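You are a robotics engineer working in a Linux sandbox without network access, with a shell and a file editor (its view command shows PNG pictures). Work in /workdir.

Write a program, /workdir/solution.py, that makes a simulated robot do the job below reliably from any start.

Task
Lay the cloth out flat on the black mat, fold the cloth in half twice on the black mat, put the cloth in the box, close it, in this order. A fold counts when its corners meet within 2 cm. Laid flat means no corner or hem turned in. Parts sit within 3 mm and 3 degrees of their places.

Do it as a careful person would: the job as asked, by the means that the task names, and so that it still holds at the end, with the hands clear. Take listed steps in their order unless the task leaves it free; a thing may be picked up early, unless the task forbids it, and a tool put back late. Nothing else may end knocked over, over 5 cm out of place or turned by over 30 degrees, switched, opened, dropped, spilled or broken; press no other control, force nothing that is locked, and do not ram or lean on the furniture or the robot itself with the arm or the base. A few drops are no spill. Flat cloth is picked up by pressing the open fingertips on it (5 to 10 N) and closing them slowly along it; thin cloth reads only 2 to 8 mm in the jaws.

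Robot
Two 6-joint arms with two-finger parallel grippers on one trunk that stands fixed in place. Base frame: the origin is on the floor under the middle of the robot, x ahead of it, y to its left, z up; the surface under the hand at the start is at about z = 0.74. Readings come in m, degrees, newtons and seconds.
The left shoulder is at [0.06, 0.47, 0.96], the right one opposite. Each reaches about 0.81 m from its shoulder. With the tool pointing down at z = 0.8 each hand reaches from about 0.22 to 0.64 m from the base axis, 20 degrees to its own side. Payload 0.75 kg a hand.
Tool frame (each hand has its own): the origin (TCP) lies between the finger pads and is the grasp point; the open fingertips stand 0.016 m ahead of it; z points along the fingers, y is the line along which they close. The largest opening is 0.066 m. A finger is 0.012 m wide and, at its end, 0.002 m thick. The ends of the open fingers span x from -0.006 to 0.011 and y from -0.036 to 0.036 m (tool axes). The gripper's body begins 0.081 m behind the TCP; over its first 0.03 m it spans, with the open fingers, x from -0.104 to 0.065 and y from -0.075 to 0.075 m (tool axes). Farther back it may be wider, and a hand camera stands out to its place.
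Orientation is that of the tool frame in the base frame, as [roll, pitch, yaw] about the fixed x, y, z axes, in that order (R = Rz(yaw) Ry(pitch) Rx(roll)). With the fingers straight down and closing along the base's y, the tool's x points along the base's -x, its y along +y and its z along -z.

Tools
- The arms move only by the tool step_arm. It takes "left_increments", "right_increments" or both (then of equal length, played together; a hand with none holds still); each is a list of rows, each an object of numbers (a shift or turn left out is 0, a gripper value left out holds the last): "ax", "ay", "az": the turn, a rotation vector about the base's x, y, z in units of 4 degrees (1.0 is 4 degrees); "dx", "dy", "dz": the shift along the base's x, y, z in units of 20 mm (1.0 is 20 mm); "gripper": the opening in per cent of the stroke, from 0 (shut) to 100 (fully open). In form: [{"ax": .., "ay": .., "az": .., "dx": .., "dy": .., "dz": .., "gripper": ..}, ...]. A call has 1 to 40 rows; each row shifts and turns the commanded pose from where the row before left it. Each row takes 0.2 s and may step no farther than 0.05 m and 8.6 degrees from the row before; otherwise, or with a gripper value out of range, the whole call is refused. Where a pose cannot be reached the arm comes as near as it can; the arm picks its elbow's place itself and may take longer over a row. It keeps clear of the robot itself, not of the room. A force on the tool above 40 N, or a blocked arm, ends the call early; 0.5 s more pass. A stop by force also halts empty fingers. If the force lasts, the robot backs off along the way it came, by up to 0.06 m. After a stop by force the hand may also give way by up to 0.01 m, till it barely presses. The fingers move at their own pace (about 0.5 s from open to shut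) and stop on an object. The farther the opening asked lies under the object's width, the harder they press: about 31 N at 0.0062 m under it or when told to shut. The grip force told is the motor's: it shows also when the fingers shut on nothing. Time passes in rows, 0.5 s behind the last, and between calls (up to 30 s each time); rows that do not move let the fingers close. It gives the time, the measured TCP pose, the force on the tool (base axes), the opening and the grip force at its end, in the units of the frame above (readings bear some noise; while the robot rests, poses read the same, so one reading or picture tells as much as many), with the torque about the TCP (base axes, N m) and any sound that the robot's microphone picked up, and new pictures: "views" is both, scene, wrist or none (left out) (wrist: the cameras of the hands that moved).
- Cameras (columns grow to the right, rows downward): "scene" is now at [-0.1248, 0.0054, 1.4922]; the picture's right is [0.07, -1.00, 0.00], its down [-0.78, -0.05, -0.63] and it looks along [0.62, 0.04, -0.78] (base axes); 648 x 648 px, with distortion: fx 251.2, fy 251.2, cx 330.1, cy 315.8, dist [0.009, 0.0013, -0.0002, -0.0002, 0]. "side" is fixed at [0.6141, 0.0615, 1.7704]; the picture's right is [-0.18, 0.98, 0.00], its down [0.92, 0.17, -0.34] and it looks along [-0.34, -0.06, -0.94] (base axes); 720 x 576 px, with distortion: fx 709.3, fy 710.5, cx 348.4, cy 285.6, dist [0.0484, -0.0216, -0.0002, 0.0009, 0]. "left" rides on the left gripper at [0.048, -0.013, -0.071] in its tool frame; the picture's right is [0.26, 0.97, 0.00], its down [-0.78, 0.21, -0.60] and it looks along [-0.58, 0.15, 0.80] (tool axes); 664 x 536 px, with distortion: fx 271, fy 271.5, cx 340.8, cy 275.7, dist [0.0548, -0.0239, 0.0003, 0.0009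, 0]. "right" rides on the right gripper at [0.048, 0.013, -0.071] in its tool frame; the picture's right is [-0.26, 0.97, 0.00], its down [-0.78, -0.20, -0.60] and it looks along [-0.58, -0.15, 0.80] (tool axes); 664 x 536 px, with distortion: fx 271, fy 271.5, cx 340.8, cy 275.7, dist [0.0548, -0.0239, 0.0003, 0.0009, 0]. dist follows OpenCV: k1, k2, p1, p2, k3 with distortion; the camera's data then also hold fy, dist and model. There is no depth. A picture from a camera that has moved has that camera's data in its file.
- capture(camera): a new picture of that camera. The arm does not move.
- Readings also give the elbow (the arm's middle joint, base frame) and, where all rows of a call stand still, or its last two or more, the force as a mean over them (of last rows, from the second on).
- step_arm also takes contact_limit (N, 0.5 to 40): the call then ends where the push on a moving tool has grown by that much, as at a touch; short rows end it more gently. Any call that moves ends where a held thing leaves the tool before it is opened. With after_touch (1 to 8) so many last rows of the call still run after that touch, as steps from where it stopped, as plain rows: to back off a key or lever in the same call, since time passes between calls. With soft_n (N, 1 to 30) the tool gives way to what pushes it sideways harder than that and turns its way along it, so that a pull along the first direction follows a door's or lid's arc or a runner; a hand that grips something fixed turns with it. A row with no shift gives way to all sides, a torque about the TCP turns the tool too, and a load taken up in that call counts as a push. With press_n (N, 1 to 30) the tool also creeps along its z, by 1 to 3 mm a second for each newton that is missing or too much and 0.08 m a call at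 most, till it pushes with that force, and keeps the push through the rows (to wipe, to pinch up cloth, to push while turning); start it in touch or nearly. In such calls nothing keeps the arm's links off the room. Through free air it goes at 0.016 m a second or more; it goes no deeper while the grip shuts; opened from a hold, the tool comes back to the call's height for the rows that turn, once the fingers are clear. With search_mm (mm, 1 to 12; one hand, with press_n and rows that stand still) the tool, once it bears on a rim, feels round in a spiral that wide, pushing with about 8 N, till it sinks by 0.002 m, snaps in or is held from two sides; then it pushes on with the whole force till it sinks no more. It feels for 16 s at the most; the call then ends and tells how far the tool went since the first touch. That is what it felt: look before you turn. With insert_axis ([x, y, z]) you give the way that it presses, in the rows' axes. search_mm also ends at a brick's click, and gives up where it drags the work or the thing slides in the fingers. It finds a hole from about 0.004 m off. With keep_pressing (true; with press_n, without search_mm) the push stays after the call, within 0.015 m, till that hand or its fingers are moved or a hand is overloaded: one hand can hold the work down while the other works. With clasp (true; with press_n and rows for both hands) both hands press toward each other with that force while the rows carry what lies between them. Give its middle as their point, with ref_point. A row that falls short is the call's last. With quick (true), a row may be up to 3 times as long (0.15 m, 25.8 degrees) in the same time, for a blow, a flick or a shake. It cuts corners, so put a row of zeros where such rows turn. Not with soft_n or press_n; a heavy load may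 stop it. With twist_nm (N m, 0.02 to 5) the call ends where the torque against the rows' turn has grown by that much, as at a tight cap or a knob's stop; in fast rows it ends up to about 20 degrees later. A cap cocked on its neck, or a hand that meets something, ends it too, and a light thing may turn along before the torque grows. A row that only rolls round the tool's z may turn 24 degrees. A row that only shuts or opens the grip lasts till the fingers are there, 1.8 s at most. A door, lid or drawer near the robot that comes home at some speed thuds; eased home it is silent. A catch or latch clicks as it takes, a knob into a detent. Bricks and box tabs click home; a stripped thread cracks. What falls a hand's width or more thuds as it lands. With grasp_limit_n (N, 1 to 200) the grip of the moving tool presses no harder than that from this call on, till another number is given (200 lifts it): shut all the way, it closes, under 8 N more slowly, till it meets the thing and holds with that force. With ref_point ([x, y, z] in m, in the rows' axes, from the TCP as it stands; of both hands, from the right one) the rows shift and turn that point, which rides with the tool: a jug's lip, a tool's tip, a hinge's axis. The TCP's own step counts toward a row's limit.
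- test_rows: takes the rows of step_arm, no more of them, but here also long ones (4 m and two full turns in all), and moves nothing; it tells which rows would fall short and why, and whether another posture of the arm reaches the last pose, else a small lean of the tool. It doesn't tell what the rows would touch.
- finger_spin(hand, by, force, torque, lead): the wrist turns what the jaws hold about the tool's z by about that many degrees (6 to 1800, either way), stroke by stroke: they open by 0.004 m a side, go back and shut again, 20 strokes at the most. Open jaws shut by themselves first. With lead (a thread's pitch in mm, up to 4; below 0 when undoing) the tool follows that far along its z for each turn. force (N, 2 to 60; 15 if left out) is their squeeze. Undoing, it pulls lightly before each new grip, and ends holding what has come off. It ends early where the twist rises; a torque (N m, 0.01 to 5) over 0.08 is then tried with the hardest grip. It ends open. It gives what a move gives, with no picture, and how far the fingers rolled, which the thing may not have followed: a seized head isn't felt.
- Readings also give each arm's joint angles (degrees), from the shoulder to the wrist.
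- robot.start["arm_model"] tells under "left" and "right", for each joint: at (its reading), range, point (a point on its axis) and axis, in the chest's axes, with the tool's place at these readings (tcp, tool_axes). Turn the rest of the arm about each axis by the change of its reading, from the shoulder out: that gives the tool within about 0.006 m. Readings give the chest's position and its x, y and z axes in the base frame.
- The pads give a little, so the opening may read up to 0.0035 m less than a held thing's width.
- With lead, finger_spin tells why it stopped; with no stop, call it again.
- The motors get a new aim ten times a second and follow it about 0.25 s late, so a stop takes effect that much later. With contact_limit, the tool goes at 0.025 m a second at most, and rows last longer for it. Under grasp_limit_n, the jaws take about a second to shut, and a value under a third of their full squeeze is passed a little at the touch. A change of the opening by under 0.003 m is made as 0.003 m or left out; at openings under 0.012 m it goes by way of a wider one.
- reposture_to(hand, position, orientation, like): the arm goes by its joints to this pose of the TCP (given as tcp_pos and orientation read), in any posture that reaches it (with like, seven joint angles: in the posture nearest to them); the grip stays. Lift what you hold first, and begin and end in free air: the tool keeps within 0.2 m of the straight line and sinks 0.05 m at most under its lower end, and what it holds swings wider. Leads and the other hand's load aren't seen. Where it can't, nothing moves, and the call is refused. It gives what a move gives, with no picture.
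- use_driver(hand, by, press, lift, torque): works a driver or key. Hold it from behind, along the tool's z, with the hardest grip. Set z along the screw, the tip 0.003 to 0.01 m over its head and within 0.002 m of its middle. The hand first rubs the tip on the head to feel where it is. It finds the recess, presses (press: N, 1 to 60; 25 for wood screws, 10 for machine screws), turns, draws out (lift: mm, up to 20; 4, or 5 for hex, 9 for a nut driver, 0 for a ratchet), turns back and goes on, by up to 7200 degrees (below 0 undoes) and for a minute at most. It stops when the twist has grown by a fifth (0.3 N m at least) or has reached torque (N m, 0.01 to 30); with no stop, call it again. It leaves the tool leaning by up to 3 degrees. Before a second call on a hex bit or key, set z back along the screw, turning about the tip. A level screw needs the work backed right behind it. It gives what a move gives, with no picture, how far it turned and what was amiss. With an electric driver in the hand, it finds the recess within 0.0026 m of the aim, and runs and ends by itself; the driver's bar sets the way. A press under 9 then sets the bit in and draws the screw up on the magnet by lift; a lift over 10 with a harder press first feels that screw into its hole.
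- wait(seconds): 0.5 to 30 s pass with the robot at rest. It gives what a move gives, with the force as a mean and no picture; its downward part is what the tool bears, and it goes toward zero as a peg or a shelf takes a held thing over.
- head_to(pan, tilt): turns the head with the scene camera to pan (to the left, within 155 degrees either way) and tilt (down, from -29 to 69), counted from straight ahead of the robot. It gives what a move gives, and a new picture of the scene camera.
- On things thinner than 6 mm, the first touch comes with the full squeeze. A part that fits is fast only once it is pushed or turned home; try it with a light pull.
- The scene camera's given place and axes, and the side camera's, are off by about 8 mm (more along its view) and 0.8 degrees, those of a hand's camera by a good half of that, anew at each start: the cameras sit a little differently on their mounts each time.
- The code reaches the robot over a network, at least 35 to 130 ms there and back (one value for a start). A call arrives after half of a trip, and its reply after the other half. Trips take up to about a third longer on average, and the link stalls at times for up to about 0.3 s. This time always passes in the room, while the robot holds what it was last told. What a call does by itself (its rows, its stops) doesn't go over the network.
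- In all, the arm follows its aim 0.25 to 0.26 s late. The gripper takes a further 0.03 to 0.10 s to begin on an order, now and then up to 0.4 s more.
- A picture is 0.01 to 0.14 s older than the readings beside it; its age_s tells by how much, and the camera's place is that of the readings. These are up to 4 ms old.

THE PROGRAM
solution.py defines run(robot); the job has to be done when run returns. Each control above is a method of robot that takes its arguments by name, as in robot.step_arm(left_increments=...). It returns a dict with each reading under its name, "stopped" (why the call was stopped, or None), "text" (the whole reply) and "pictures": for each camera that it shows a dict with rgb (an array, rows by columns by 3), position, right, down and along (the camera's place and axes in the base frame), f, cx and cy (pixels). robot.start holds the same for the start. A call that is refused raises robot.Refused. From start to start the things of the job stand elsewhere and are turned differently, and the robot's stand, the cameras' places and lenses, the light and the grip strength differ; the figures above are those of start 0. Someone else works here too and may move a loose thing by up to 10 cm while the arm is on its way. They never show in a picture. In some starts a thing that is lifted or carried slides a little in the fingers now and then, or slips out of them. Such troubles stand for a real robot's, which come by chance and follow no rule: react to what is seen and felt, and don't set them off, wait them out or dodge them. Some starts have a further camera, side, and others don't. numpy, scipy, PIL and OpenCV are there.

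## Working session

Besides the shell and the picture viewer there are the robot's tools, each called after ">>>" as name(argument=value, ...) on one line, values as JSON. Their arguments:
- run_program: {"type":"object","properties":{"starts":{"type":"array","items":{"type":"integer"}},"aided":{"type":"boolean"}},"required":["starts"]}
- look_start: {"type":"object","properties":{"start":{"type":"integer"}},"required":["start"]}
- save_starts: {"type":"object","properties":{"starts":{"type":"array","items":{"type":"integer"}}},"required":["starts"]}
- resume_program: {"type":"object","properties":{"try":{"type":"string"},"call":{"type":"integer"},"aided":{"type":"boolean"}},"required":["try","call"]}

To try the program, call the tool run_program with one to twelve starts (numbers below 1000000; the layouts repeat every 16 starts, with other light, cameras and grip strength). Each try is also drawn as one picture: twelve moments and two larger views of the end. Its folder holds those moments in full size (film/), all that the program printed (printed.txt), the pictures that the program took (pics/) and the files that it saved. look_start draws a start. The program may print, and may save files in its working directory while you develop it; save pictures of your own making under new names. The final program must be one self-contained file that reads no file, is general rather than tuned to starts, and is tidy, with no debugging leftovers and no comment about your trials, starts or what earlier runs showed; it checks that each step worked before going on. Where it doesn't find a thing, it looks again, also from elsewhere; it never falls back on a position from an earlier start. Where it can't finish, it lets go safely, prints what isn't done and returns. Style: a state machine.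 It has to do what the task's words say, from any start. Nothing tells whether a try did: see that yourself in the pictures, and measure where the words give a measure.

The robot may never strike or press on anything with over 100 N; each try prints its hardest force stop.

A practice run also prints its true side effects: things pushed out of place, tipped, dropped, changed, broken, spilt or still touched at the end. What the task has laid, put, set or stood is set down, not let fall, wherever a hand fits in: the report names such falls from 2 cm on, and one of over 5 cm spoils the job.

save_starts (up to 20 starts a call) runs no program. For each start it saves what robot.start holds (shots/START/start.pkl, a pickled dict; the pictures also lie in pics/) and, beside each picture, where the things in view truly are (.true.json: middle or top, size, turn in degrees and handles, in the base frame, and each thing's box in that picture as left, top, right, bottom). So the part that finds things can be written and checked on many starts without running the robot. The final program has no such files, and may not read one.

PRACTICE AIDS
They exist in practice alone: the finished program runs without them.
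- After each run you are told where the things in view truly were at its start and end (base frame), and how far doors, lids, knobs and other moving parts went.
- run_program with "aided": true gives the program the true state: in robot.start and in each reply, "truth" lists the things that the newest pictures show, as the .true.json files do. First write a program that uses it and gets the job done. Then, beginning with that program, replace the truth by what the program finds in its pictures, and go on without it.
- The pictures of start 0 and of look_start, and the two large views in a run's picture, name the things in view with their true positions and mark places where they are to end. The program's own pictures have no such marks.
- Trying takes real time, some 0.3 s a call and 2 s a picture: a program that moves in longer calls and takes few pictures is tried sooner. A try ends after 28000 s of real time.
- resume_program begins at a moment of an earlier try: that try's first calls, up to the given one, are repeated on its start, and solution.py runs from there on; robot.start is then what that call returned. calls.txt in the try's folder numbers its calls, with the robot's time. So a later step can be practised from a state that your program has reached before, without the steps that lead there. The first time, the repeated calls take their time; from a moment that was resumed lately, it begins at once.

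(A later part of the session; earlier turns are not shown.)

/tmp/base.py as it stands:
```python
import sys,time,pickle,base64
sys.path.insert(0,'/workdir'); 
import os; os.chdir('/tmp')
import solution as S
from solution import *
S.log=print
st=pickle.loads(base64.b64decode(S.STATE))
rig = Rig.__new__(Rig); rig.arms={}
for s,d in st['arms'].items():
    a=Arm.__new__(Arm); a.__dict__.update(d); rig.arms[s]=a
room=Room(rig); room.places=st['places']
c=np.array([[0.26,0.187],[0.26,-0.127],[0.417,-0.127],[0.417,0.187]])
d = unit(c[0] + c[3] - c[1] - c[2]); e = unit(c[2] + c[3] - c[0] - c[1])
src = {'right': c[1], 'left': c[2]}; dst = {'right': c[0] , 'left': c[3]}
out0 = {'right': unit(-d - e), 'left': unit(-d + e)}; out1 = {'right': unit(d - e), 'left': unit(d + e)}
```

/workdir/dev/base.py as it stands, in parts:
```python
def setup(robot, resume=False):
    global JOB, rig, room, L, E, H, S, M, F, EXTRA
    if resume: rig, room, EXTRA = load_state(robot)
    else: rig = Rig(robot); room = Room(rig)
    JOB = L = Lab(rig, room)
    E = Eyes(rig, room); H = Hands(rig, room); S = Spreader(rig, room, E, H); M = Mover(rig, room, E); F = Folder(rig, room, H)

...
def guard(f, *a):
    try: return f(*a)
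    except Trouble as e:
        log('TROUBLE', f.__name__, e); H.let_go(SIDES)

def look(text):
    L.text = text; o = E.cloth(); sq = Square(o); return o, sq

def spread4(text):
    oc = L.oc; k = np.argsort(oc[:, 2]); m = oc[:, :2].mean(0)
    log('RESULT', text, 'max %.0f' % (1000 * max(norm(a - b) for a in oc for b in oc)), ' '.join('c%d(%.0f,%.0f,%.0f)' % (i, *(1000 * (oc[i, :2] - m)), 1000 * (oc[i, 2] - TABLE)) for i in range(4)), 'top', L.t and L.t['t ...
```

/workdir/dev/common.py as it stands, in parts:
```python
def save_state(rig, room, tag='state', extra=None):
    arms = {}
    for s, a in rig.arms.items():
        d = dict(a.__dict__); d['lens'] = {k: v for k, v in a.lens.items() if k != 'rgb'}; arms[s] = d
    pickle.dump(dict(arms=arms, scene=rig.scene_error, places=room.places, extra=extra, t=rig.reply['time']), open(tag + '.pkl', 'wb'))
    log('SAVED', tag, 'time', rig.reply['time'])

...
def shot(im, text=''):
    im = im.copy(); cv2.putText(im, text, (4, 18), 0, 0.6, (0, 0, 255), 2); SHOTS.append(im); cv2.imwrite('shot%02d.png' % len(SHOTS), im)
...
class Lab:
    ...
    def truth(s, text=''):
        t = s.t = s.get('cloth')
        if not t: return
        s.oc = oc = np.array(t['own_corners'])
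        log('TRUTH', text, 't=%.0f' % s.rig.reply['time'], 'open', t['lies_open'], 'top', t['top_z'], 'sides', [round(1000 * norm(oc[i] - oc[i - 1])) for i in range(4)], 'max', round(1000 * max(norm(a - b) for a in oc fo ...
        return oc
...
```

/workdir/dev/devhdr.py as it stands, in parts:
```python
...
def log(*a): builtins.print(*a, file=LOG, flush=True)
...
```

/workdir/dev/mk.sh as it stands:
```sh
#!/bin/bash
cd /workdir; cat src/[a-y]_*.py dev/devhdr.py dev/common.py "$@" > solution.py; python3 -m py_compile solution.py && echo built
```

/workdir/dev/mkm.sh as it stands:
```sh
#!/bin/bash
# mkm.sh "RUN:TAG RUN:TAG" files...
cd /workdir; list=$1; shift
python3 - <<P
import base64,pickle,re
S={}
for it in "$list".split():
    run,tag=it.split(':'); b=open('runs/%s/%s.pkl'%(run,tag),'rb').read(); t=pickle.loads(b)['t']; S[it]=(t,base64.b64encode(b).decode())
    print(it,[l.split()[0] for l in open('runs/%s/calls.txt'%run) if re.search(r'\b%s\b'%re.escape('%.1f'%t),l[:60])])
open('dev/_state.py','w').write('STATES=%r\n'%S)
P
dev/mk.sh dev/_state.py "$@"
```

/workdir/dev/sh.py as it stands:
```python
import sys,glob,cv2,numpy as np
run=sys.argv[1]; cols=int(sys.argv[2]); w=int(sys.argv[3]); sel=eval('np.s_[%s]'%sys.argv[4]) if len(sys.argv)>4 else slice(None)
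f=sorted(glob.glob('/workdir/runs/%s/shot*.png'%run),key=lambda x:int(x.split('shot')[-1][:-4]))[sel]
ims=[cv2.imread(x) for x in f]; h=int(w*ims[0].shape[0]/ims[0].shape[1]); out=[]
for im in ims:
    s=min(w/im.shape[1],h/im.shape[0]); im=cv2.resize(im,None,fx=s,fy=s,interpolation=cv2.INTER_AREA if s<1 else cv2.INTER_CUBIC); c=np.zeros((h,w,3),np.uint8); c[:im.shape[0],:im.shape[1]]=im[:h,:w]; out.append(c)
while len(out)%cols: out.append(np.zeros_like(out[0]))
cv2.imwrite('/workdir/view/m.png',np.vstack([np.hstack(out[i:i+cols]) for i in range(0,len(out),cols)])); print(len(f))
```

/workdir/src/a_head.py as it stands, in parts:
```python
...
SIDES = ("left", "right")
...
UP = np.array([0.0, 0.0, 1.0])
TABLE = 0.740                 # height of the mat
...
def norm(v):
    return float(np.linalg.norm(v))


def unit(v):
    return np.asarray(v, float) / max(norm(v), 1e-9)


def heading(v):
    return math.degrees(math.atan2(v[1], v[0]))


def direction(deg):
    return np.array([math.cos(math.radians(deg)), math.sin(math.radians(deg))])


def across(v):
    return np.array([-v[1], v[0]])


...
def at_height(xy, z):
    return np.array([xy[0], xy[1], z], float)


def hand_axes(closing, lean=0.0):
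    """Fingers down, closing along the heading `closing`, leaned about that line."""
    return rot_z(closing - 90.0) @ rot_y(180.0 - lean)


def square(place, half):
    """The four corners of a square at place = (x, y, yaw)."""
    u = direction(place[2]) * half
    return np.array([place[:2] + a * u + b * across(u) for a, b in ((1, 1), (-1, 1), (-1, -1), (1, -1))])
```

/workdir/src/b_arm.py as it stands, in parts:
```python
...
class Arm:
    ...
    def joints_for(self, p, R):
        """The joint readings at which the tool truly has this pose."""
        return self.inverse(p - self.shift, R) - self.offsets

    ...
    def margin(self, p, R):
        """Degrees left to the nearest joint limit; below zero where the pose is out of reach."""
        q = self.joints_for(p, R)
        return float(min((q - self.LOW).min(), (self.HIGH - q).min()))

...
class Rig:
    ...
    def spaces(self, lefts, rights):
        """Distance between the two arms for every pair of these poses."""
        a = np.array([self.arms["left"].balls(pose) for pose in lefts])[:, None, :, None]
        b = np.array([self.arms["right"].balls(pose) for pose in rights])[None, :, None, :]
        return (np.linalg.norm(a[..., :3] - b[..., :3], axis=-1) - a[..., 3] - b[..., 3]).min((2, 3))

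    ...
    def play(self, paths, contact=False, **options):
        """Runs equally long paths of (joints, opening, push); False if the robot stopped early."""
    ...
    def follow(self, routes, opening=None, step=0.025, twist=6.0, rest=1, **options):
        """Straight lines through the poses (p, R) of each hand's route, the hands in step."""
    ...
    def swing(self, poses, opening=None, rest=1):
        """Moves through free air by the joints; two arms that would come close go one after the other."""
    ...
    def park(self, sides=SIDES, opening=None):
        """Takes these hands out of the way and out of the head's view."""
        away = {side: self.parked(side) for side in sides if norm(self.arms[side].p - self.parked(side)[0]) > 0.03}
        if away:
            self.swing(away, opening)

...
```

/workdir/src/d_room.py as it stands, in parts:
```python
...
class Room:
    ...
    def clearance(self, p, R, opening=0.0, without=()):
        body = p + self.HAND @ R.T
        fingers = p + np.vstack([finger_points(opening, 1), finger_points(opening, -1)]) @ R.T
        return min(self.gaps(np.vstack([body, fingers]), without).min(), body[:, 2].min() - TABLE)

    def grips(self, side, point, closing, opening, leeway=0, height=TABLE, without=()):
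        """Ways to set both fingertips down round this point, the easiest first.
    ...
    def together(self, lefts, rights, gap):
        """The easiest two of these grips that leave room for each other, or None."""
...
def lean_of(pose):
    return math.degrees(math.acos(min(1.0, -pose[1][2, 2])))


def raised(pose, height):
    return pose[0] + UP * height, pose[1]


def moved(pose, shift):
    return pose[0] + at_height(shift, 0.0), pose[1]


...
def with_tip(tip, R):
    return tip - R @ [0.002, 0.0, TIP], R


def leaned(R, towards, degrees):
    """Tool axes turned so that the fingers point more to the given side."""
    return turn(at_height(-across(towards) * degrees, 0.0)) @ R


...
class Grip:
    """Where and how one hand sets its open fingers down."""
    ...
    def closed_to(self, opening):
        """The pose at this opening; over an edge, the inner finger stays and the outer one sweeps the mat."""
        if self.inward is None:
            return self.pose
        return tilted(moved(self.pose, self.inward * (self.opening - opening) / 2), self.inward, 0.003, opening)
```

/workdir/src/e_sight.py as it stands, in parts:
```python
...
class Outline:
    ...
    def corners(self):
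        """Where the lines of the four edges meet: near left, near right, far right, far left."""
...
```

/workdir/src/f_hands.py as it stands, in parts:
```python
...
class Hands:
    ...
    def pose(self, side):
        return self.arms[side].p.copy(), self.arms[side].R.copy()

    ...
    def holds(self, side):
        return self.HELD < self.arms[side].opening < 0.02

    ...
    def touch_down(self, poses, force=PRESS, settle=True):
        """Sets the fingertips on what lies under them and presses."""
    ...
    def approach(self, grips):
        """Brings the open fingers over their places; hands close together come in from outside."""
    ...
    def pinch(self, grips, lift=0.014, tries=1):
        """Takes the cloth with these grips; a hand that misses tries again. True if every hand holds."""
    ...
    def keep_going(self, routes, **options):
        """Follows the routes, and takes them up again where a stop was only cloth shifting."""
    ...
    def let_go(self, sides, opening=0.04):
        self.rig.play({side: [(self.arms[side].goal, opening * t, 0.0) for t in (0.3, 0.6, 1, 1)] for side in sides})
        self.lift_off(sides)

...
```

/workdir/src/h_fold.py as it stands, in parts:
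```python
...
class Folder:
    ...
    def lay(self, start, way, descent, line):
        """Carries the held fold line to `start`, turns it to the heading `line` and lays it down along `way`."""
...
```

View /workdir/view/m.png

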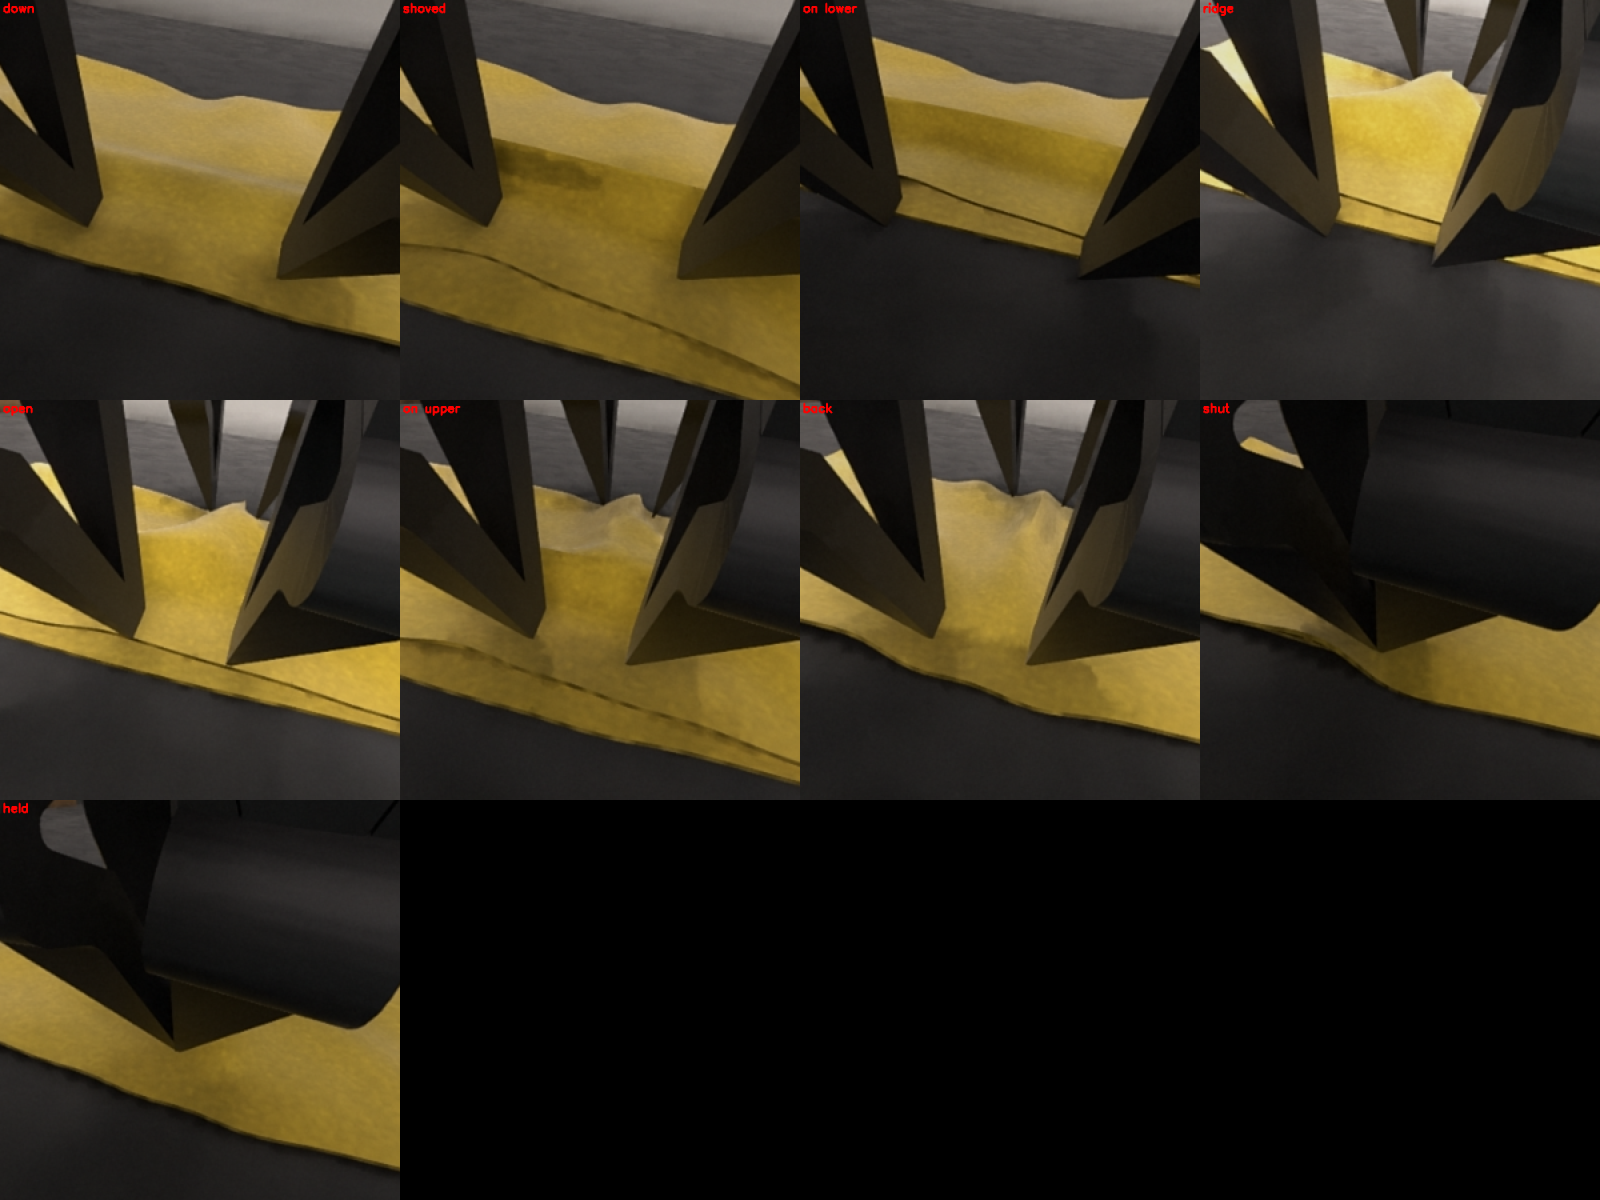

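```bash
cd /workdir; ls runs | tr '\n' ' '; for r in 023 027 038; do for d in runs/${r}_*; do echo "== $d"; tail -n 14 $d/log.txt | cut -c1-260; done; done
```

```text
003_start0 004_start0 005_start0 005_start12 005_start22 005_start8 006_start8 007_start0 007_start17 007_start8 008_start0 008_start13 008_start20 008_start8 009_start13 009_start20 009_start22 009_start8 010_start0 010_start13 010_start20 010_start8 011_start0 011_start20 011_start22 011_start8 012_start8 013_start8 014_start8 015_start0 015_start1 015_start10 015_start11 015_start13 015_start2 015_start3 015_start4 015_start5 015_start6 015_start7 015_start9 016_start7 017_start7 018_start7 019_start7 020_start7 021_start7 022_start7 023_start7 024_start7 025_start7 026_start7 027_start7 028_start7 029_start7 030_start7 031_start7 032_start7 033_start7 034_start7 035_start7 036_start7 037_start7 038_start7 039_start7 040_start7 041_start7 042_start7 043_start7 044_start7 045_start7 046_start7 047_start7 048_start7 049_start7 050_start7 051_start7 052_start7 053_start7 054_start7 055_start7 056_start0 056_start1 056_start10 056_start12 056_start13 056_start24 056_start3 056_start4 056_start5 056_start6 056_start7 056_start9 057_start0 057_start1 057_start10 057_start12 057_start13 057_start24 057_start3 057_start4 057_start5 057_start6 057_start7 057_start9 058_start6 059_start0 059_start1 059_start10 059_start12 059_start13 059_start24 059_start3 059_start4 059_start5 059_start6 059_start7 059_start9 060_start0 061_start0 062_start13 063_start24 064_start13 065_start13 066_start13 067_start13 068_start13 069_start13 == runs/023_start7
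  down 0.7 [-0.1 -0.9 10. ] 27
  gathered 0.0026 [-9.7 -4.5  0.2]
PINCH [0.0026, 0.0022]
leans [[24, 12], [36, 0]]
held [0.0026, 0.0019] 0.12944320841039758 None
TRUTH up t=453 open 0.13 top 0.931 [[0.316, -0.154, 0.806], [0.315, -0.123, 0.814], [0.345, -0.179, 0.784], [0.346, -0.16, 0.773]] sides [0.045, 0.032, 0.07, 0.022]
leans [[24, 0], [24, 0], [24, 0], [24, 0]]
held [0.0026, 0.0019] 0.13043013089815123 None
TRUTH hang t=459 open 0.12 top 0.953 [[0.499, 0.033, 0.83], [0.512, 0.038, 0.851], [0.484, -0.006, 0.778], [0.512, 0.009, 0.781]] sides [0.056, 0.025, 0.09, 0.032]
leans [[24, 0], [24, 0], [24, 0]]
held [0.0026, 0.0022] 0.13252208649828212 None
TRUTH low t=464 open 0.26 top 0.781 [[0.444, 0.036, 0.741], [0.43, 0.038, 0.741], [0.443, 0.001, 0.741], [0.456, 0.001, 0.747]] sides [0.037, 0.014, 0.039, 0.014]
TRUTH fold2 t=473 open 0.27 top 0.771 [[0.444, 0.036, 0.741], [0.43, 0.038, 0.741], [0.443, 0.001, 0.741], [0.456, 0.001, 0.747]] sides [0.037, 0.014, 0.039, 0.014]
SAVED f2 time 475.9
== runs/027_start7
  PINCH {'left': (0.0024, 12)}
  leans [[17, 12], [17, 12], [17, 12], [17, 12], [17, 12], [22, 6], [29, 0], [19, 6], [17, 12], [17, 12]] roll [0, 0, 0, 0, 6, 20, 6, 0, 0]
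TRUTH fold2 [0.0024, 0.0017] t=521 open 0.12 top 0.932 [[0.491, 0.034, 0.784], [0.49, 0.035, 0.807], [0.446, 0.008, 0.776], [0.472, 0.013, 0.777]] sides [0.029, 0.023, 0.06, 0.026] max 0.06
TRUTH fold2 [0.0024, 0.0017] t=526 open 0.25 top 0.771 [[0.447, 0.039, 0.741], [0.439, 0.036, 0.744], [0.407, 0.036, 0.743], [0.409, 0.034, 0.744]] sides [0.038, 0.009, 0.032, 0.003] max 0.04
TRUTH fold2 t=535 open 0.26 top 0.775 [[0.447, 0.039, 0.741], [0.44, 0.036, 0.744], [0.408, 0.036, 0.743], [0.41, 0.034, 0.744]] sides [0.037, 0.008, 0.032, 0.003] max 0.039
SAVED f2 time 538.1
QUAD [[0.282, 0.02], [0.305, -0.118], [0.462, -0.126], [0.453, 0.042]] [0.173, 0.14, 0.158, 0.169]
    rub {'left': [14.2, 8.9, 1.3, 0.0259, 12]}
    rub {'left': [3.1, 1.4, -1.4, 0.0038, 8]}
    rub {'left': [0.1, 0.0, -1.2, 0.0038, 8]}
  PINCH {'left': (0.0034, 15)}
TRUTH hang 0.0031 t=559 open 0.1 top 1.062 [[0.371, -0.007, 0.863], [0.372, 0.001, 0.88], [0.337, -0.004, 0.875], [0.355, 0.014, 0.88]] sides [0.031, 0.019, 0.036, 0.026] max 0.036
TRUTH over t=566 open 0.1 top 0.986 [[0.534, 0.322, 0.797], [0.546, 0.324, 0.815], [0.49, 0.338, 0.812], [0.51, 0.341, 0.817]] sides [0.037, 0.022, 0.058, 0.021] max 0.058
TRUTH box t=577 open 0.24 top 0.79 [[0.542, 0.24, 0.745], [0.537, 0.23, 0.749], [0.448, 0.342, 0.751], [0.472, 0.324, 0.762]] sides [0.111, 0.012, 0.143, 0.032] max 0.143
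== runs/038_start7
QUAD [[0.287, 0.069], [0.293, -0.253], [0.445, -0.249], [0.448, 0.058]] [0.161, 0.322, 0.152, 0.307]
    rub {'right': [0.2, -1.0, -3.4, 0.024, 12]}
    rub {'right': [1.6, 0.4, -3.6, 0.0082, 6]}
    rub {'right': [0.9, -0.2, -3.5, 0.0084, 14]}
  PINCH {'right': (0.006, 0)}
    rub {'left': [6.8, -1.9, 1.3, 0.0218, 6]}
    rub {'left': [6.8, 4.9, -0.2, 0.0024, 15]}
    rub {'left': [6.4, 4.2, -0.3, 0.0024, 8]}
  PINCH {'left': (0.0024, 6)}
  leans [[13, 20], [13, 12], [13, 20], [13, 12], [13, 12], [18, 6], [22, 0], [17, 6], [13, 12], [13, 12]] roll [0, 0, 0, 0, 6, 12, 6, 0, 0]
TRUTH fold2 [0.0024, 0.0019] t=532 open 0.11 top 0.961 [[0.501, 0.045, 0.845], [0.51, 0.038, 0.853], [0.49, 0.061, 0.816], [0.495, 0.05, 0.808]] sides [0.038, 0.014, 0.048, 0.014] max 0.049
TRUTH fold2 [0.0024, 0.0019] t=537 open 0.25 top 0.778 [[0.432, 0.032, 0.743], [0.426, 0.02, 0.747], [0.404, 0.051, 0.745], [0.43, 0.042, 0.743]] sides [0.01, 0.014, 0.038, 0.028] max 0.038
TRUTH fold2 t=546 open 0.27 top 0.773 [[0.432, 0.032, 0.743], [0.427, 0.02, 0.746], [0.404, 0.051, 0.744], [0.431, 0.042, 0.742]] sides [0.01, 0.013, 0.039, 0.029] max 0.039
SAVED f2 time 557.9
```

```bash
cd /workdir; for r in 036 037 046 047 062 063 064; do for d in runs/${r}_*; do echo "== $d"; tail -n 9 $d/log.txt | cut -c1-240; done; done; grep -l "inward\|cgrip\|c_grip" dev/*.py
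```

```text
== runs/036_start7
  leans [[21, 38], [20, 55], [12, 55], [20, 42], [30, 42], [20, 55], [12, 55]]
TRUTH apex t=534 open 0.37 top 0.857 [[0.518, 0.021, 0.741], [0.417, 0.091, 0.842], [0.265, 0.119, 0.747], [0.263, 0.113, 0.741]] sides [0.271, 0.159, 0.181, 0.009] max 0.271
TRUTH over t=540 open 0.27 top 0.774 [[0.432, 0.016, 0.747], [0.292, 0.095, 0.76], [0.263, 0.117, 0.748], [0.263, 0.113, 0.741]] sides [0.195, 0.161, 0.038, 0.008] max 0.197
    rub {'left': [0.6, -3.7, -3.8, 0.0202, -4], 'right': [-0.9, 1.0, -4.0, 0.0197, -1]}
    rub {'left': [0.6, -0.4, -3.4, 0.0403, -2], 'right': [-1.0, 0.4, -3.9, 0.0401, 0]}
    rub {'left': [-0.1, -0.2, -3.5, 0.0403, 1], 'right': [0.2, 0.5, -4.1, 0.0384, -1]}
TRUTH open t=548 open 0.27 top 0.772 [[0.427, 0.017, 0.744], [0.28, 0.093, 0.76], [0.26, 0.115, 0.746], [0.262, 0.113, 0.741]] sides [0.191, 0.166, 0.033, 0.006] max 0.194
TRUTH fold2 t=555 open 0.27 top 0.77 [[0.427, 0.017, 0.744], [0.279, 0.093, 0.76], [0.26, 0.115, 0.745], [0.262, 0.113, 0.741]] sides [0.191, 0.167, 0.033, 0.005] max 0.194
SAVED f2 time 567.2
== runs/037_start7
  PINCH {'right': (0.0029, 18)}
TRUTH held t=509 open 0.45 top 0.775 [[0.33, 0.049, 0.761], [0.334, 0.052, 0.749], [0.289, -0.239, 0.747], [0.295, -0.246, 0.741]] sides [0.298, 0.013, 0.294, 0.011] max 0.301
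margins [15, 31, 39, 30, 24, 22, 20] [np.float64(0.09), np.float64(0.15), np.float64(0.155), np.float64(0.146), np.float64(0.112), np.float64(0.073), np.float64(0.058)]
TRUTH apex t=513 open 0.3 top 0.871 [[0.32, -0.097, 0.863], [0.32, -0.08, 0.859], [0.29, -0.239, 0.747], [0.295, -0.246, 0.741]] sides [0.194, 0.017, 0.197, 0.01] max 0.205
TRUTH above t=516 open 0.24 top 0.806 [[0.315, -0.224, 0.795], [0.312, -0.208, 0.797], [0.29, -0.24, 0.744], [0.294, -0.246, 0.741]] sides [0.062, 0.016, 0.066, 0.008] max 0.07
TRUTH over t=518 open 0.24 top 0.788 [[0.316, -0.228, 0.778], [0.31, -0.212, 0.778], [0.291, -0.24, 0.751], [0.294, -0.246, 0.741]] sides [0.047, 0.017, 0.043, 0.012] max 0.053
TRUTH open t=520 open 0.25 top 0.789 [[0.318, -0.237, 0.764], [0.305, -0.22, 0.775], [0.29, -0.24, 0.745], [0.294, -0.246, 0.741]] sides [0.034, 0.024, 0.039, 0.008] max 0.044
TRUTH fold2 t=526 open 0.25 top 0.792 [[0.313, -0.244, 0.752], [0.315, -0.255, 0.774], [0.29, -0.24, 0.744], [0.294, -0.246, 0.741]] sides [0.022, 0.025, 0.042, 0.008] max 0.042
SAVED f2 time 538.3
== runs/046_start7
    rub {'left': [0.6, -0.5, 1.0, 0.0017, 7]}
    rub {'left': [0.5, -0.2, 1.0, 0.0017, 14]}
  PINCH {'left': (0.0017, 9)}
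TRUTH A held t=538 open 0.48 top 0.774 [[0.49, 0.111, 0.741], [0.484, 0.116, 0.741], [0.258, -0.087, 0.747], [0.26, -0.1, 0.741]] sides [0.312, 0.008, 0.304, 0.014] max 0.312
TRUTH apex t=542 open 0.3 top 0.874 [[0.49, 0.111, 0.741], [0.484, 0.115, 0.741], [0.369, 0.007, 0.857], [0.419, -0.1, 0.741]] sides [0.223, 0.007, 0.196, 0.166] max 0.225
TRUTH over t=551 open 0.23 top 0.779 [[0.49, 0.111, 0.741], [0.478, 0.118, 0.741], [0.484, 0.105, 0.748], [0.457, -0.054, 0.756]] sides [0.169, 0.014, 0.016, 0.161] max 0.174
TRUTH fold2 t=559 open 0.24 top 0.779 [[0.49, 0.111, 0.741], [0.486, 0.114, 0.741], [0.508, 0.102, 0.763], [0.453, -0.057, 0.754]] sides [0.173, 0.005, 0.033, 0.168] max 0.175
TRUTH T t=562 open 0.24 top 0.779 [[0.49, 0.111, 0.741], [0.486, 0.114, 0.741], [0.508, 0.102, 0.763], [0.453, -0.057, 0.754]] sides [0.173, 0.005, 0.033, 0.168] max 0.175
SAVED f2 time 571.0
== runs/047_start7
    rub {'left': [0.7, 1.9, 0.1, 0.0029, 5]}
    rub {'left': [0.9, 0.7, 0.5, 0.0029, 5]}
  PINCH {'left': (0.0019, 12)}
TRUTH A held t=545 open 0.45 top 0.779 [[0.489, 0.11, 0.741], [0.48, 0.112, 0.741], [0.262, -0.089, 0.753], [0.273, -0.1, 0.741]] sides [0.301, 0.009, 0.297, 0.02] max 0.302
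TRUTH apex t=549 open 0.27 top 0.877 [[0.489, 0.11, 0.741], [0.48, 0.112, 0.741], [0.367, 0.01, 0.851], [0.396, -0.037, 0.779]] sides [0.178, 0.009, 0.188, 0.091] max 0.192
TRUTH over t=558 open 0.21 top 0.775 [[0.489, 0.11, 0.741], [0.478, 0.116, 0.741], [0.483, 0.102, 0.751], [0.458, -0.001, 0.75]] sides [0.116, 0.013, 0.018, 0.106] max 0.119
TRUTH fold2 t=572 open 0.21 top 0.775 [[0.489, 0.111, 0.741], [0.486, 0.111, 0.741], [0.477, 0.103, 0.75], [0.458, -0.004, 0.748]] sides [0.119, 0.003, 0.015, 0.109] max 0.119
TRUTH T t=574 open 0.21 top 0.775 [[0.489, 0.111, 0.741], [0.486, 0.111, 0.741], [0.477, 0.103, 0.75], [0.458, -0.004, 0.748]] sides [0.119, 0.003, 0.015, 0.109] max 0.119
SAVED f2 time 583.3
== runs/062_start13
GRIPS2 [(1, 30), (91, 6)]
  PINCH {'left': (0.0019, 30), 'right': (0.0019, 6)}
TRUTH held {'left': [0.3092, -0.0062, 0.7511], 'right': [0.434, -0.0246, 0.7451]} t=414 open 0.47 top 0.762 sides [6, 312, 6, 302] max 312 [[0.294, 0.129, 0.741], [0.298, -0.183, 0.741], [0.296, -0.178, 0.743], [0.296, 0.124, 0.743]]
TRUTH hang [[0.305, 0.099, 0.923], [0.434, 0.104, 0.93]] t=421 open 0.16 top 0.94 sides [155, 39, 104, 59] max 155 [[0.411, 0.099, 0.741], [0.399, 0.062, 0.741], [0.302, 0.075, 0.777], [0.276, 0.111, 0.816]]
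TRUTH laid [([0.305, -0.101, 0.758], 0.0019), ([0.43, -0.1, 0.75], 0.0019)] t=429 open 0.31 top 0.782 sides [200, 38, 140, 26] max 200 [[0.429, 0.093, 0.741], [0.399, 0.069, 0.741], [0.275, 0.006, 0.753], [0.257, -0.009, 0.741]]
TRUTH look 2 fold2 t=445 open 0.33 top 0.776 sides [201, 40, 140, 26] max 201 [[0.429, 0.095, 0.741], [0.399, 0.069, 0.741], [0.275, 0.006, 0.753], [0.257, -0.009, 0.741]]
SQUARE [142. 399. 288. 186.] skew 147 share 0.333 ragged 76 blunt [  1.  11. 202.   1.]
RESULT fold2 max 201 c0(89,55,1) c1(59,29,1) c2(-65,-34,13) c3(-83,-49,1) top 0.776 open 0.33
SAVED f2 time 445.4
== runs/063_start24
GRIPS2 [(-4, 30), (86, 0)]
  PINCH {'left': (0.0024, 30), 'right': (0.0027, 0)}
TRUTH held {'left': [0.3078, -0.0019, 0.7558], 'right': [0.4251, -0.0274, 0.7486]} t=374 open 0.44 top 0.766 sides [302, 11, 289, 2] max 302 [[0.303, -0.176, 0.741], [0.303, -0.166, 0.745], [0.312, 0.123, 0.759], [0.312, 0.125, 0.758]]
TRUTH hang [[0.297, 0.098, 0.921], [0.42, 0.104, 0.93]] t=381 open 0.14 top 0.938 sides [54, 31, 91, 162] max 162 [[0.377, 0.079, 0.741], [0.354, 0.082, 0.761], [0.284, 0.12, 0.805], [0.43, 0.09, 0.741]]
TRUTH laid [([0.3, -0.098, 0.756], 0.0011), ([0.416, -0.096, 0.754], 0.0027)] t=388 open 0.27 top 0.78 sides [73, 53, 32, 150] max 150 [[0.36, 0.075, 0.75], [0.319, 0.042, 0.741], [0.291, 0.026, 0.744], [0.432, 0.075, 0.76]]
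TRUTH look 2 fold2 t=405 open 0.28 top 0.778 sides [73, 53, 35, 152] max 152 [[0.36, 0.075, 0.75], [0.319, 0.042, 0.741], [0.289, 0.025, 0.743], [0.432, 0.073, 0.761]]
SQUARE [169. 131. 199. 185.] skew 24 share 0.275 ragged 33 blunt [34.  2. 11. 14.]
RESULT fold2 max 152 c0(10,21,10) c1(-31,-12,1) c2(-61,-29,3) c3(82,19,21) top 0.778 open 0.28
SAVED f2 time 404.6
== runs/064_start13
   STOP t=406 stopped in row 4 (left hand): the held thing left the tool; the commanded pose is now the measured one
  PINCH {'left': (0.0019, 30), 'right': (0.0019, 6)}
TRUTH held {'left': [0.3133, -0.0057, 0.7481], 'right': [0.4436, -0.0105, 0.7709]} t=418 open 0.46 top 0.777 sides [7, 307, 14, 287] max 307 [[0.292, 0.128, 0.741], [0.311, -0.178, 0.741], [0.305, -0.166, 0.743], [0.292, 0.121, 0.743]]
TRUTH hang [[0.3, 0.101, 0.92], [0.435, 0.101, 0.931]] t=424 open 0.14 top 0.934 sides [163, 49, 51, 79] max 163 [[0.412, 0.077, 0.741], [0.363, 0.071, 0.741], [0.322, 0.096, 0.759], [0.274, 0.12, 0.817]]
TRUTH laid [([0.302, -0.102, 0.756], 0.0019), ([0.432, -0.099, 0.75], 0.0019)] t=432 open 0.32 top 0.782 sides [169, 70, 62, 45] max 169 [[0.431, 0.09, 0.741], [0.363, 0.073, 0.741], [0.306, 0.049, 0.749], [0.281, 0.012, 0.741]]
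TRUTH look 2 fold2 t=445 open 0.33 top 0.777 sides [169, 71, 63, 46] max 169 [[0.432, 0.089, 0.741], [0.363, 0.074, 0.741], [0.306, 0.049, 0.75], [0.281, 0.012, 0.741]]
SQUARE [144. 162. 227. 243.] skew 81 share 0.337 ragged 14 blunt [18.  6. 14. 47.]
RESULT fold2 max 169 c0(86,33,1) c1(17,18,1) c2(-40,-7,10) c3(-64,-44,1) top 0.777 open 0.33
SAVED f2 time 444.9
dev/e14.py
dev/e8.py
dev/z.py
```

```bash
cd /workdir; cat > dev/e43.py <<'E'
def wide(side, text):
    v = rig.look(side); shot(v.rgb[100:400, 190:490, ::-1][::-1, ::-1].repeat(2, 0).repeat(2, 1), text)

def scoop(grip, force=5.0):
    hands, side = H, grip.side; arm = rig.arms[side]
    hands.touch_down({side: grip.closed_to(grip.opening)}, force)
    start = grip.closed_to(grip.opening)
    log(' down', ((arm.p - start[0]) * 1000).round(1)); wide(side, 'down')
    extra = UP * (arm.p[2] - start[0][2])
    lead = grip.inward * 0.003
    for opening in [grip.opening] * 4 + list(np.arange(grip.opening - 0.005, 0.012, -0.005)) + [0.0]:
        p, R = moved(grip.closed_to(opening), lead)
        rig.play({side: [(arm.joints_for(p + extra, R), opening, force)] * (1 if opening else 4)}, contact=True)
        lag = (p - arm.p)[:2]
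        log('  scoop', round(opening * 1000), (lag * 1000).round(1), (extra * 1000).round(1), round((arm.p[2] - p[2]) * 1000, 1), arm.opening, arm.force)
        pull = extra[:2] + lag * min(1.0, 0.006 / max(norm(lag), 1e-9))
        extra[:2] = pull * min(1.0, 0.022 / max(norm(pull), 1e-9))
        if abs(opening - 0.021) < 0.002: wide(side, 'half')
    hands.keep_going({side: [raised(hands.pose(side), 0.008)]}, step=0.01)

def twice(outline, square, BITE=0.028, BEHIND=0.014, W=0.052):
    hands = H
    along = unit(square.corners[0] + square.corners[3] - square.corners[1] - square.corners[2]); line = -across(along)
    depths = (outline.rim[np.abs((outline.rim - square.middle) @ along) < 0.03] - square.middle) @ line
    hem, fold = (square.middle + line * np.median(part) for part in (depths[depths < 0], depths[depths > 0]))
    opening = BITE + 0.008
    grip = room.grips("left", hem + line * (BITE - 0.003 - opening / 2) + along * BEHIND, heading(line), opening)[0]; grip.inward = line
    log('left', grip.closing, lean_of(grip.pose))
    rig.park(['right']); hands.approach([grip]); scoop(grip)
    log('SCOOP', rig.arms['left'].opening, ((hands.tip('left')[:2] - hem) @ np.c_[line, along] * 1000).round(1), hands.tip('left')[2]); wide('left', 'held'); L.truth('scooped')
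    if not hands.holds('left'): hands.let_go(['left']); return False
    tip = at_height(hem + line * (BITE - 0.006) + along * BEHIND, TABLE + 0.010)
    lefts = [Grip('left', with_tip(tip, leaned(hand_axes(grip.closing), line, lean)), grip.closing, 0, lean * 0.4) for lean in range(0, 46, 3)]
    lefts = [g for g in lefts if rig.arms['left'].margin(*g.pose) > 3 and room.clearance(*g.pose) > 0.008]
    left, right = room.together(lefts, room.grips('right', fold - line * 0.006, heading(along), W), 0.016)
    log('leans', lean_of(left.pose), lean_of(right.pose), right.closing, rig.spaces([left.pose], [raised(right.pose, z) for z in (0, 0.02)]))
    hands.keep_going({'left': [left.pose]}, step=0.01)
    rig.swing({"right": raised(moved(right.pose, -along * 0.10), 0.06)}, W, rest=0); rig.follow({"right": [raised(moved(right.pose, -along * 0.07), 0.025), raised(right.pose, 0.02)]}, rest=0)
    ok = hands.pinch([right], tries=3)
    log('PINCH', [rig.arms[k].opening for k in SIDES], ((hands.tip('right')[:2] - fold) @ np.c_[line, along] * 1000).round(1)); wide('right', 'held'); L.truth('held')
    if not all(map(hands.holds, SIDES)): hands.let_go(SIDES); return False
    F.lay(np.array([(hem[0] + fold[0]) / 2, 0.10]), direction(-90.0), F.COURSE2, 180.0)
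    return True

def run(robot):
    setup(robot, True)
    o, sq = look('fold1')
    if guard(twice, o, sq): o, sq = look('fold2'); spread4('fold2'); save_state(rig, room, 'f2')
E
dev/mkm.sh "059_start13:f1 059_start24:f1 059_start0:f1" dev/base.py dev/e43.py
```

```text
059_start13:f1 ['262', '263']
059_start24:f1 ['217']
059_start0:f1 ['360']
built
```

>>> resume_program(try="059_start13", call=263, aided=true)

```text
start 13: the program ran to its end; ended at 471 s after 64 calls; force stops 0; side effects: none; picture: runs/070_start13/film.png
truly, at the start (base frame, m): cloth middle [0.499, -0.037, 0.764], its own corners [[0.409, 0.034, 0.741], [0.478, -0.05, 0.741], [0.505, -0.149, 0.741], [0.538, 0.042, 0.741]], 21% lying open; black mat top [0.533, -0.02, 0.74], turned -90.0 degrees; box top [0.517, 0.269, 0.744], turned -167.0 degrees; cloth box middle [0.517, 0.269, 0.77], turned -167.0 degrees; box lid middle [0.633, -0.274, 0.759], turned 101.0 degrees
truly, at the end (base frame, m): cloth middle [0.377, -0.026, 0.749], its own corners [[0.403, 0.076, 0.748], [0.416, 0.039, 0.741], [0.273, -0.001, 0.754], [0.266, 0.023, 0.747]], 32% lying open; black mat top [0.533, -0.02, 0.74], turned -90.0 degrees; box top [0.401, 0.377, 0.744], turned -167.0 degrees; cloth box middle [0.401, 0.377, 0.77], turned -167.0 degrees; box lid middle [0.353, -0.469, 0.759], turned 89.0 degrees
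```

```bash
cd /workdir; dev/res 070; python3 dev/sh.py 070_start13 4 400 1:13
```

```text
== runs/070_start13
SQUARE [312. 162. 304. 159.] skew 4 share 0.506 ragged 6 blunt [ 6. 12.  4.  4.]
left 0.5403836724760822 0.0
 down [-0.1  0.   2.2]
  scoop 36 [3.  0.4] [0.  0.  2.2] 2.1 0.0363 [-4.3  9.5  7.9]
  scoop 36 [2.9 0.5] [3.  0.4 2.2] 2.0 0.0363 [-5.9  8.2  9.6]
  scoop 36 [2.3 0.7] [5.9 0.9 2.2] 2.0 0.0363 [-7.9 10.5  7.7]
  scoop 36 [1.4 0.9] [8.2 1.6 2.2] 2.0 0.0363 [-7.5  8.   7.6]
  scoop 31 [-0.1  0.1] [9.6 2.6 2.2] 1.9 0.0311 [-2.3 -4.6 12.5]
  scoop 26 [-0.4 -0.6] [9.5 2.7 2.2] 1.9 0.0266 [-0.1 -7.1  5.9]
  scoop 21 [-4.6 -1.9] [9.2 2.2 2.2] 2.0 0.0207 [ 0.4 -7.7  5.5]
  scoop 16 [-2.1 -1.1] [4.6 0.3 2.2] 2.2 0.0163 [ 1.5 -7.1  5.6]
  scoop 0 [3.8 3.6] [ 2.5 -0.8  2.2] 4.0 0.0022 [-6.69  9.69 11.54]
SCOOP 0.0019 [23.  12.5] 0.7460734628251073
TRUTH scooped t=412 open 0.47 top 0.758 sides [23, 311, 8, 292] max 311 [[0.291, 0.128, 0.741], [0.295, -0.183, 0.741], [0.288, -0.18, 0.741], [0.275, 0.112, 0.741]]
leans 21.0 6.000000000000026 90.54038367247608 [[0.0193 0.0126]]
   STOP t=424 stopped in row 2 (right hand): the held thing left the tool; the commanded pose is now the measured one
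  PINCH {'right': (0.0296, 6)}
  PINCH {'right': (0.0019, 6)}
PINCH [0.0019, 0.0019] [-4.9 -3.6]
TRUTH held t=440 open 0.46 top 0.77 sides [20, 310, 5, 294] max 310 [[0.294, 0.129, 0.741], [0.309, -0.181, 0.741], [0.312, -0.177, 0.743], [0.28, 0.115, 0.742]]
TRUTH hang [[0.299, 0.102, 0.908], [0.433, 0.103, 0.925]] t=447 open 0.17 top 0.937 sides [148, 36, 114, 74] max 179 [[0.393, 0.068, 0.741], [0.416, 0.04, 0.741], [0.312, 0.067, 0.778], [0.269, 0.123, 0.801]]
TRUTH laid [([0.299, -0.101, 0.758], 0.0019), ([0.432, -0.097, 0.751], 0.0019)] t=454 open 0.3 top 0.775 sides [149, 40, 150, 25] max 153 [[0.403, 0.076, 0.748], [0.416, 0.039, 0.741], [0.273, -0.005, 0.755], [0.265, 0.019, 0.753]]
SQUARE [125. 137. 281. 303.] skew 178 share 0.318 ragged 36 blunt [  6.   1.   7. 109.]
RESULT fold2 max 151 c0(64,42,8) c1(76,5,1) c2(-66,-35,14) c3(-74,-11,7) top 0.774 open 0.32
6
```

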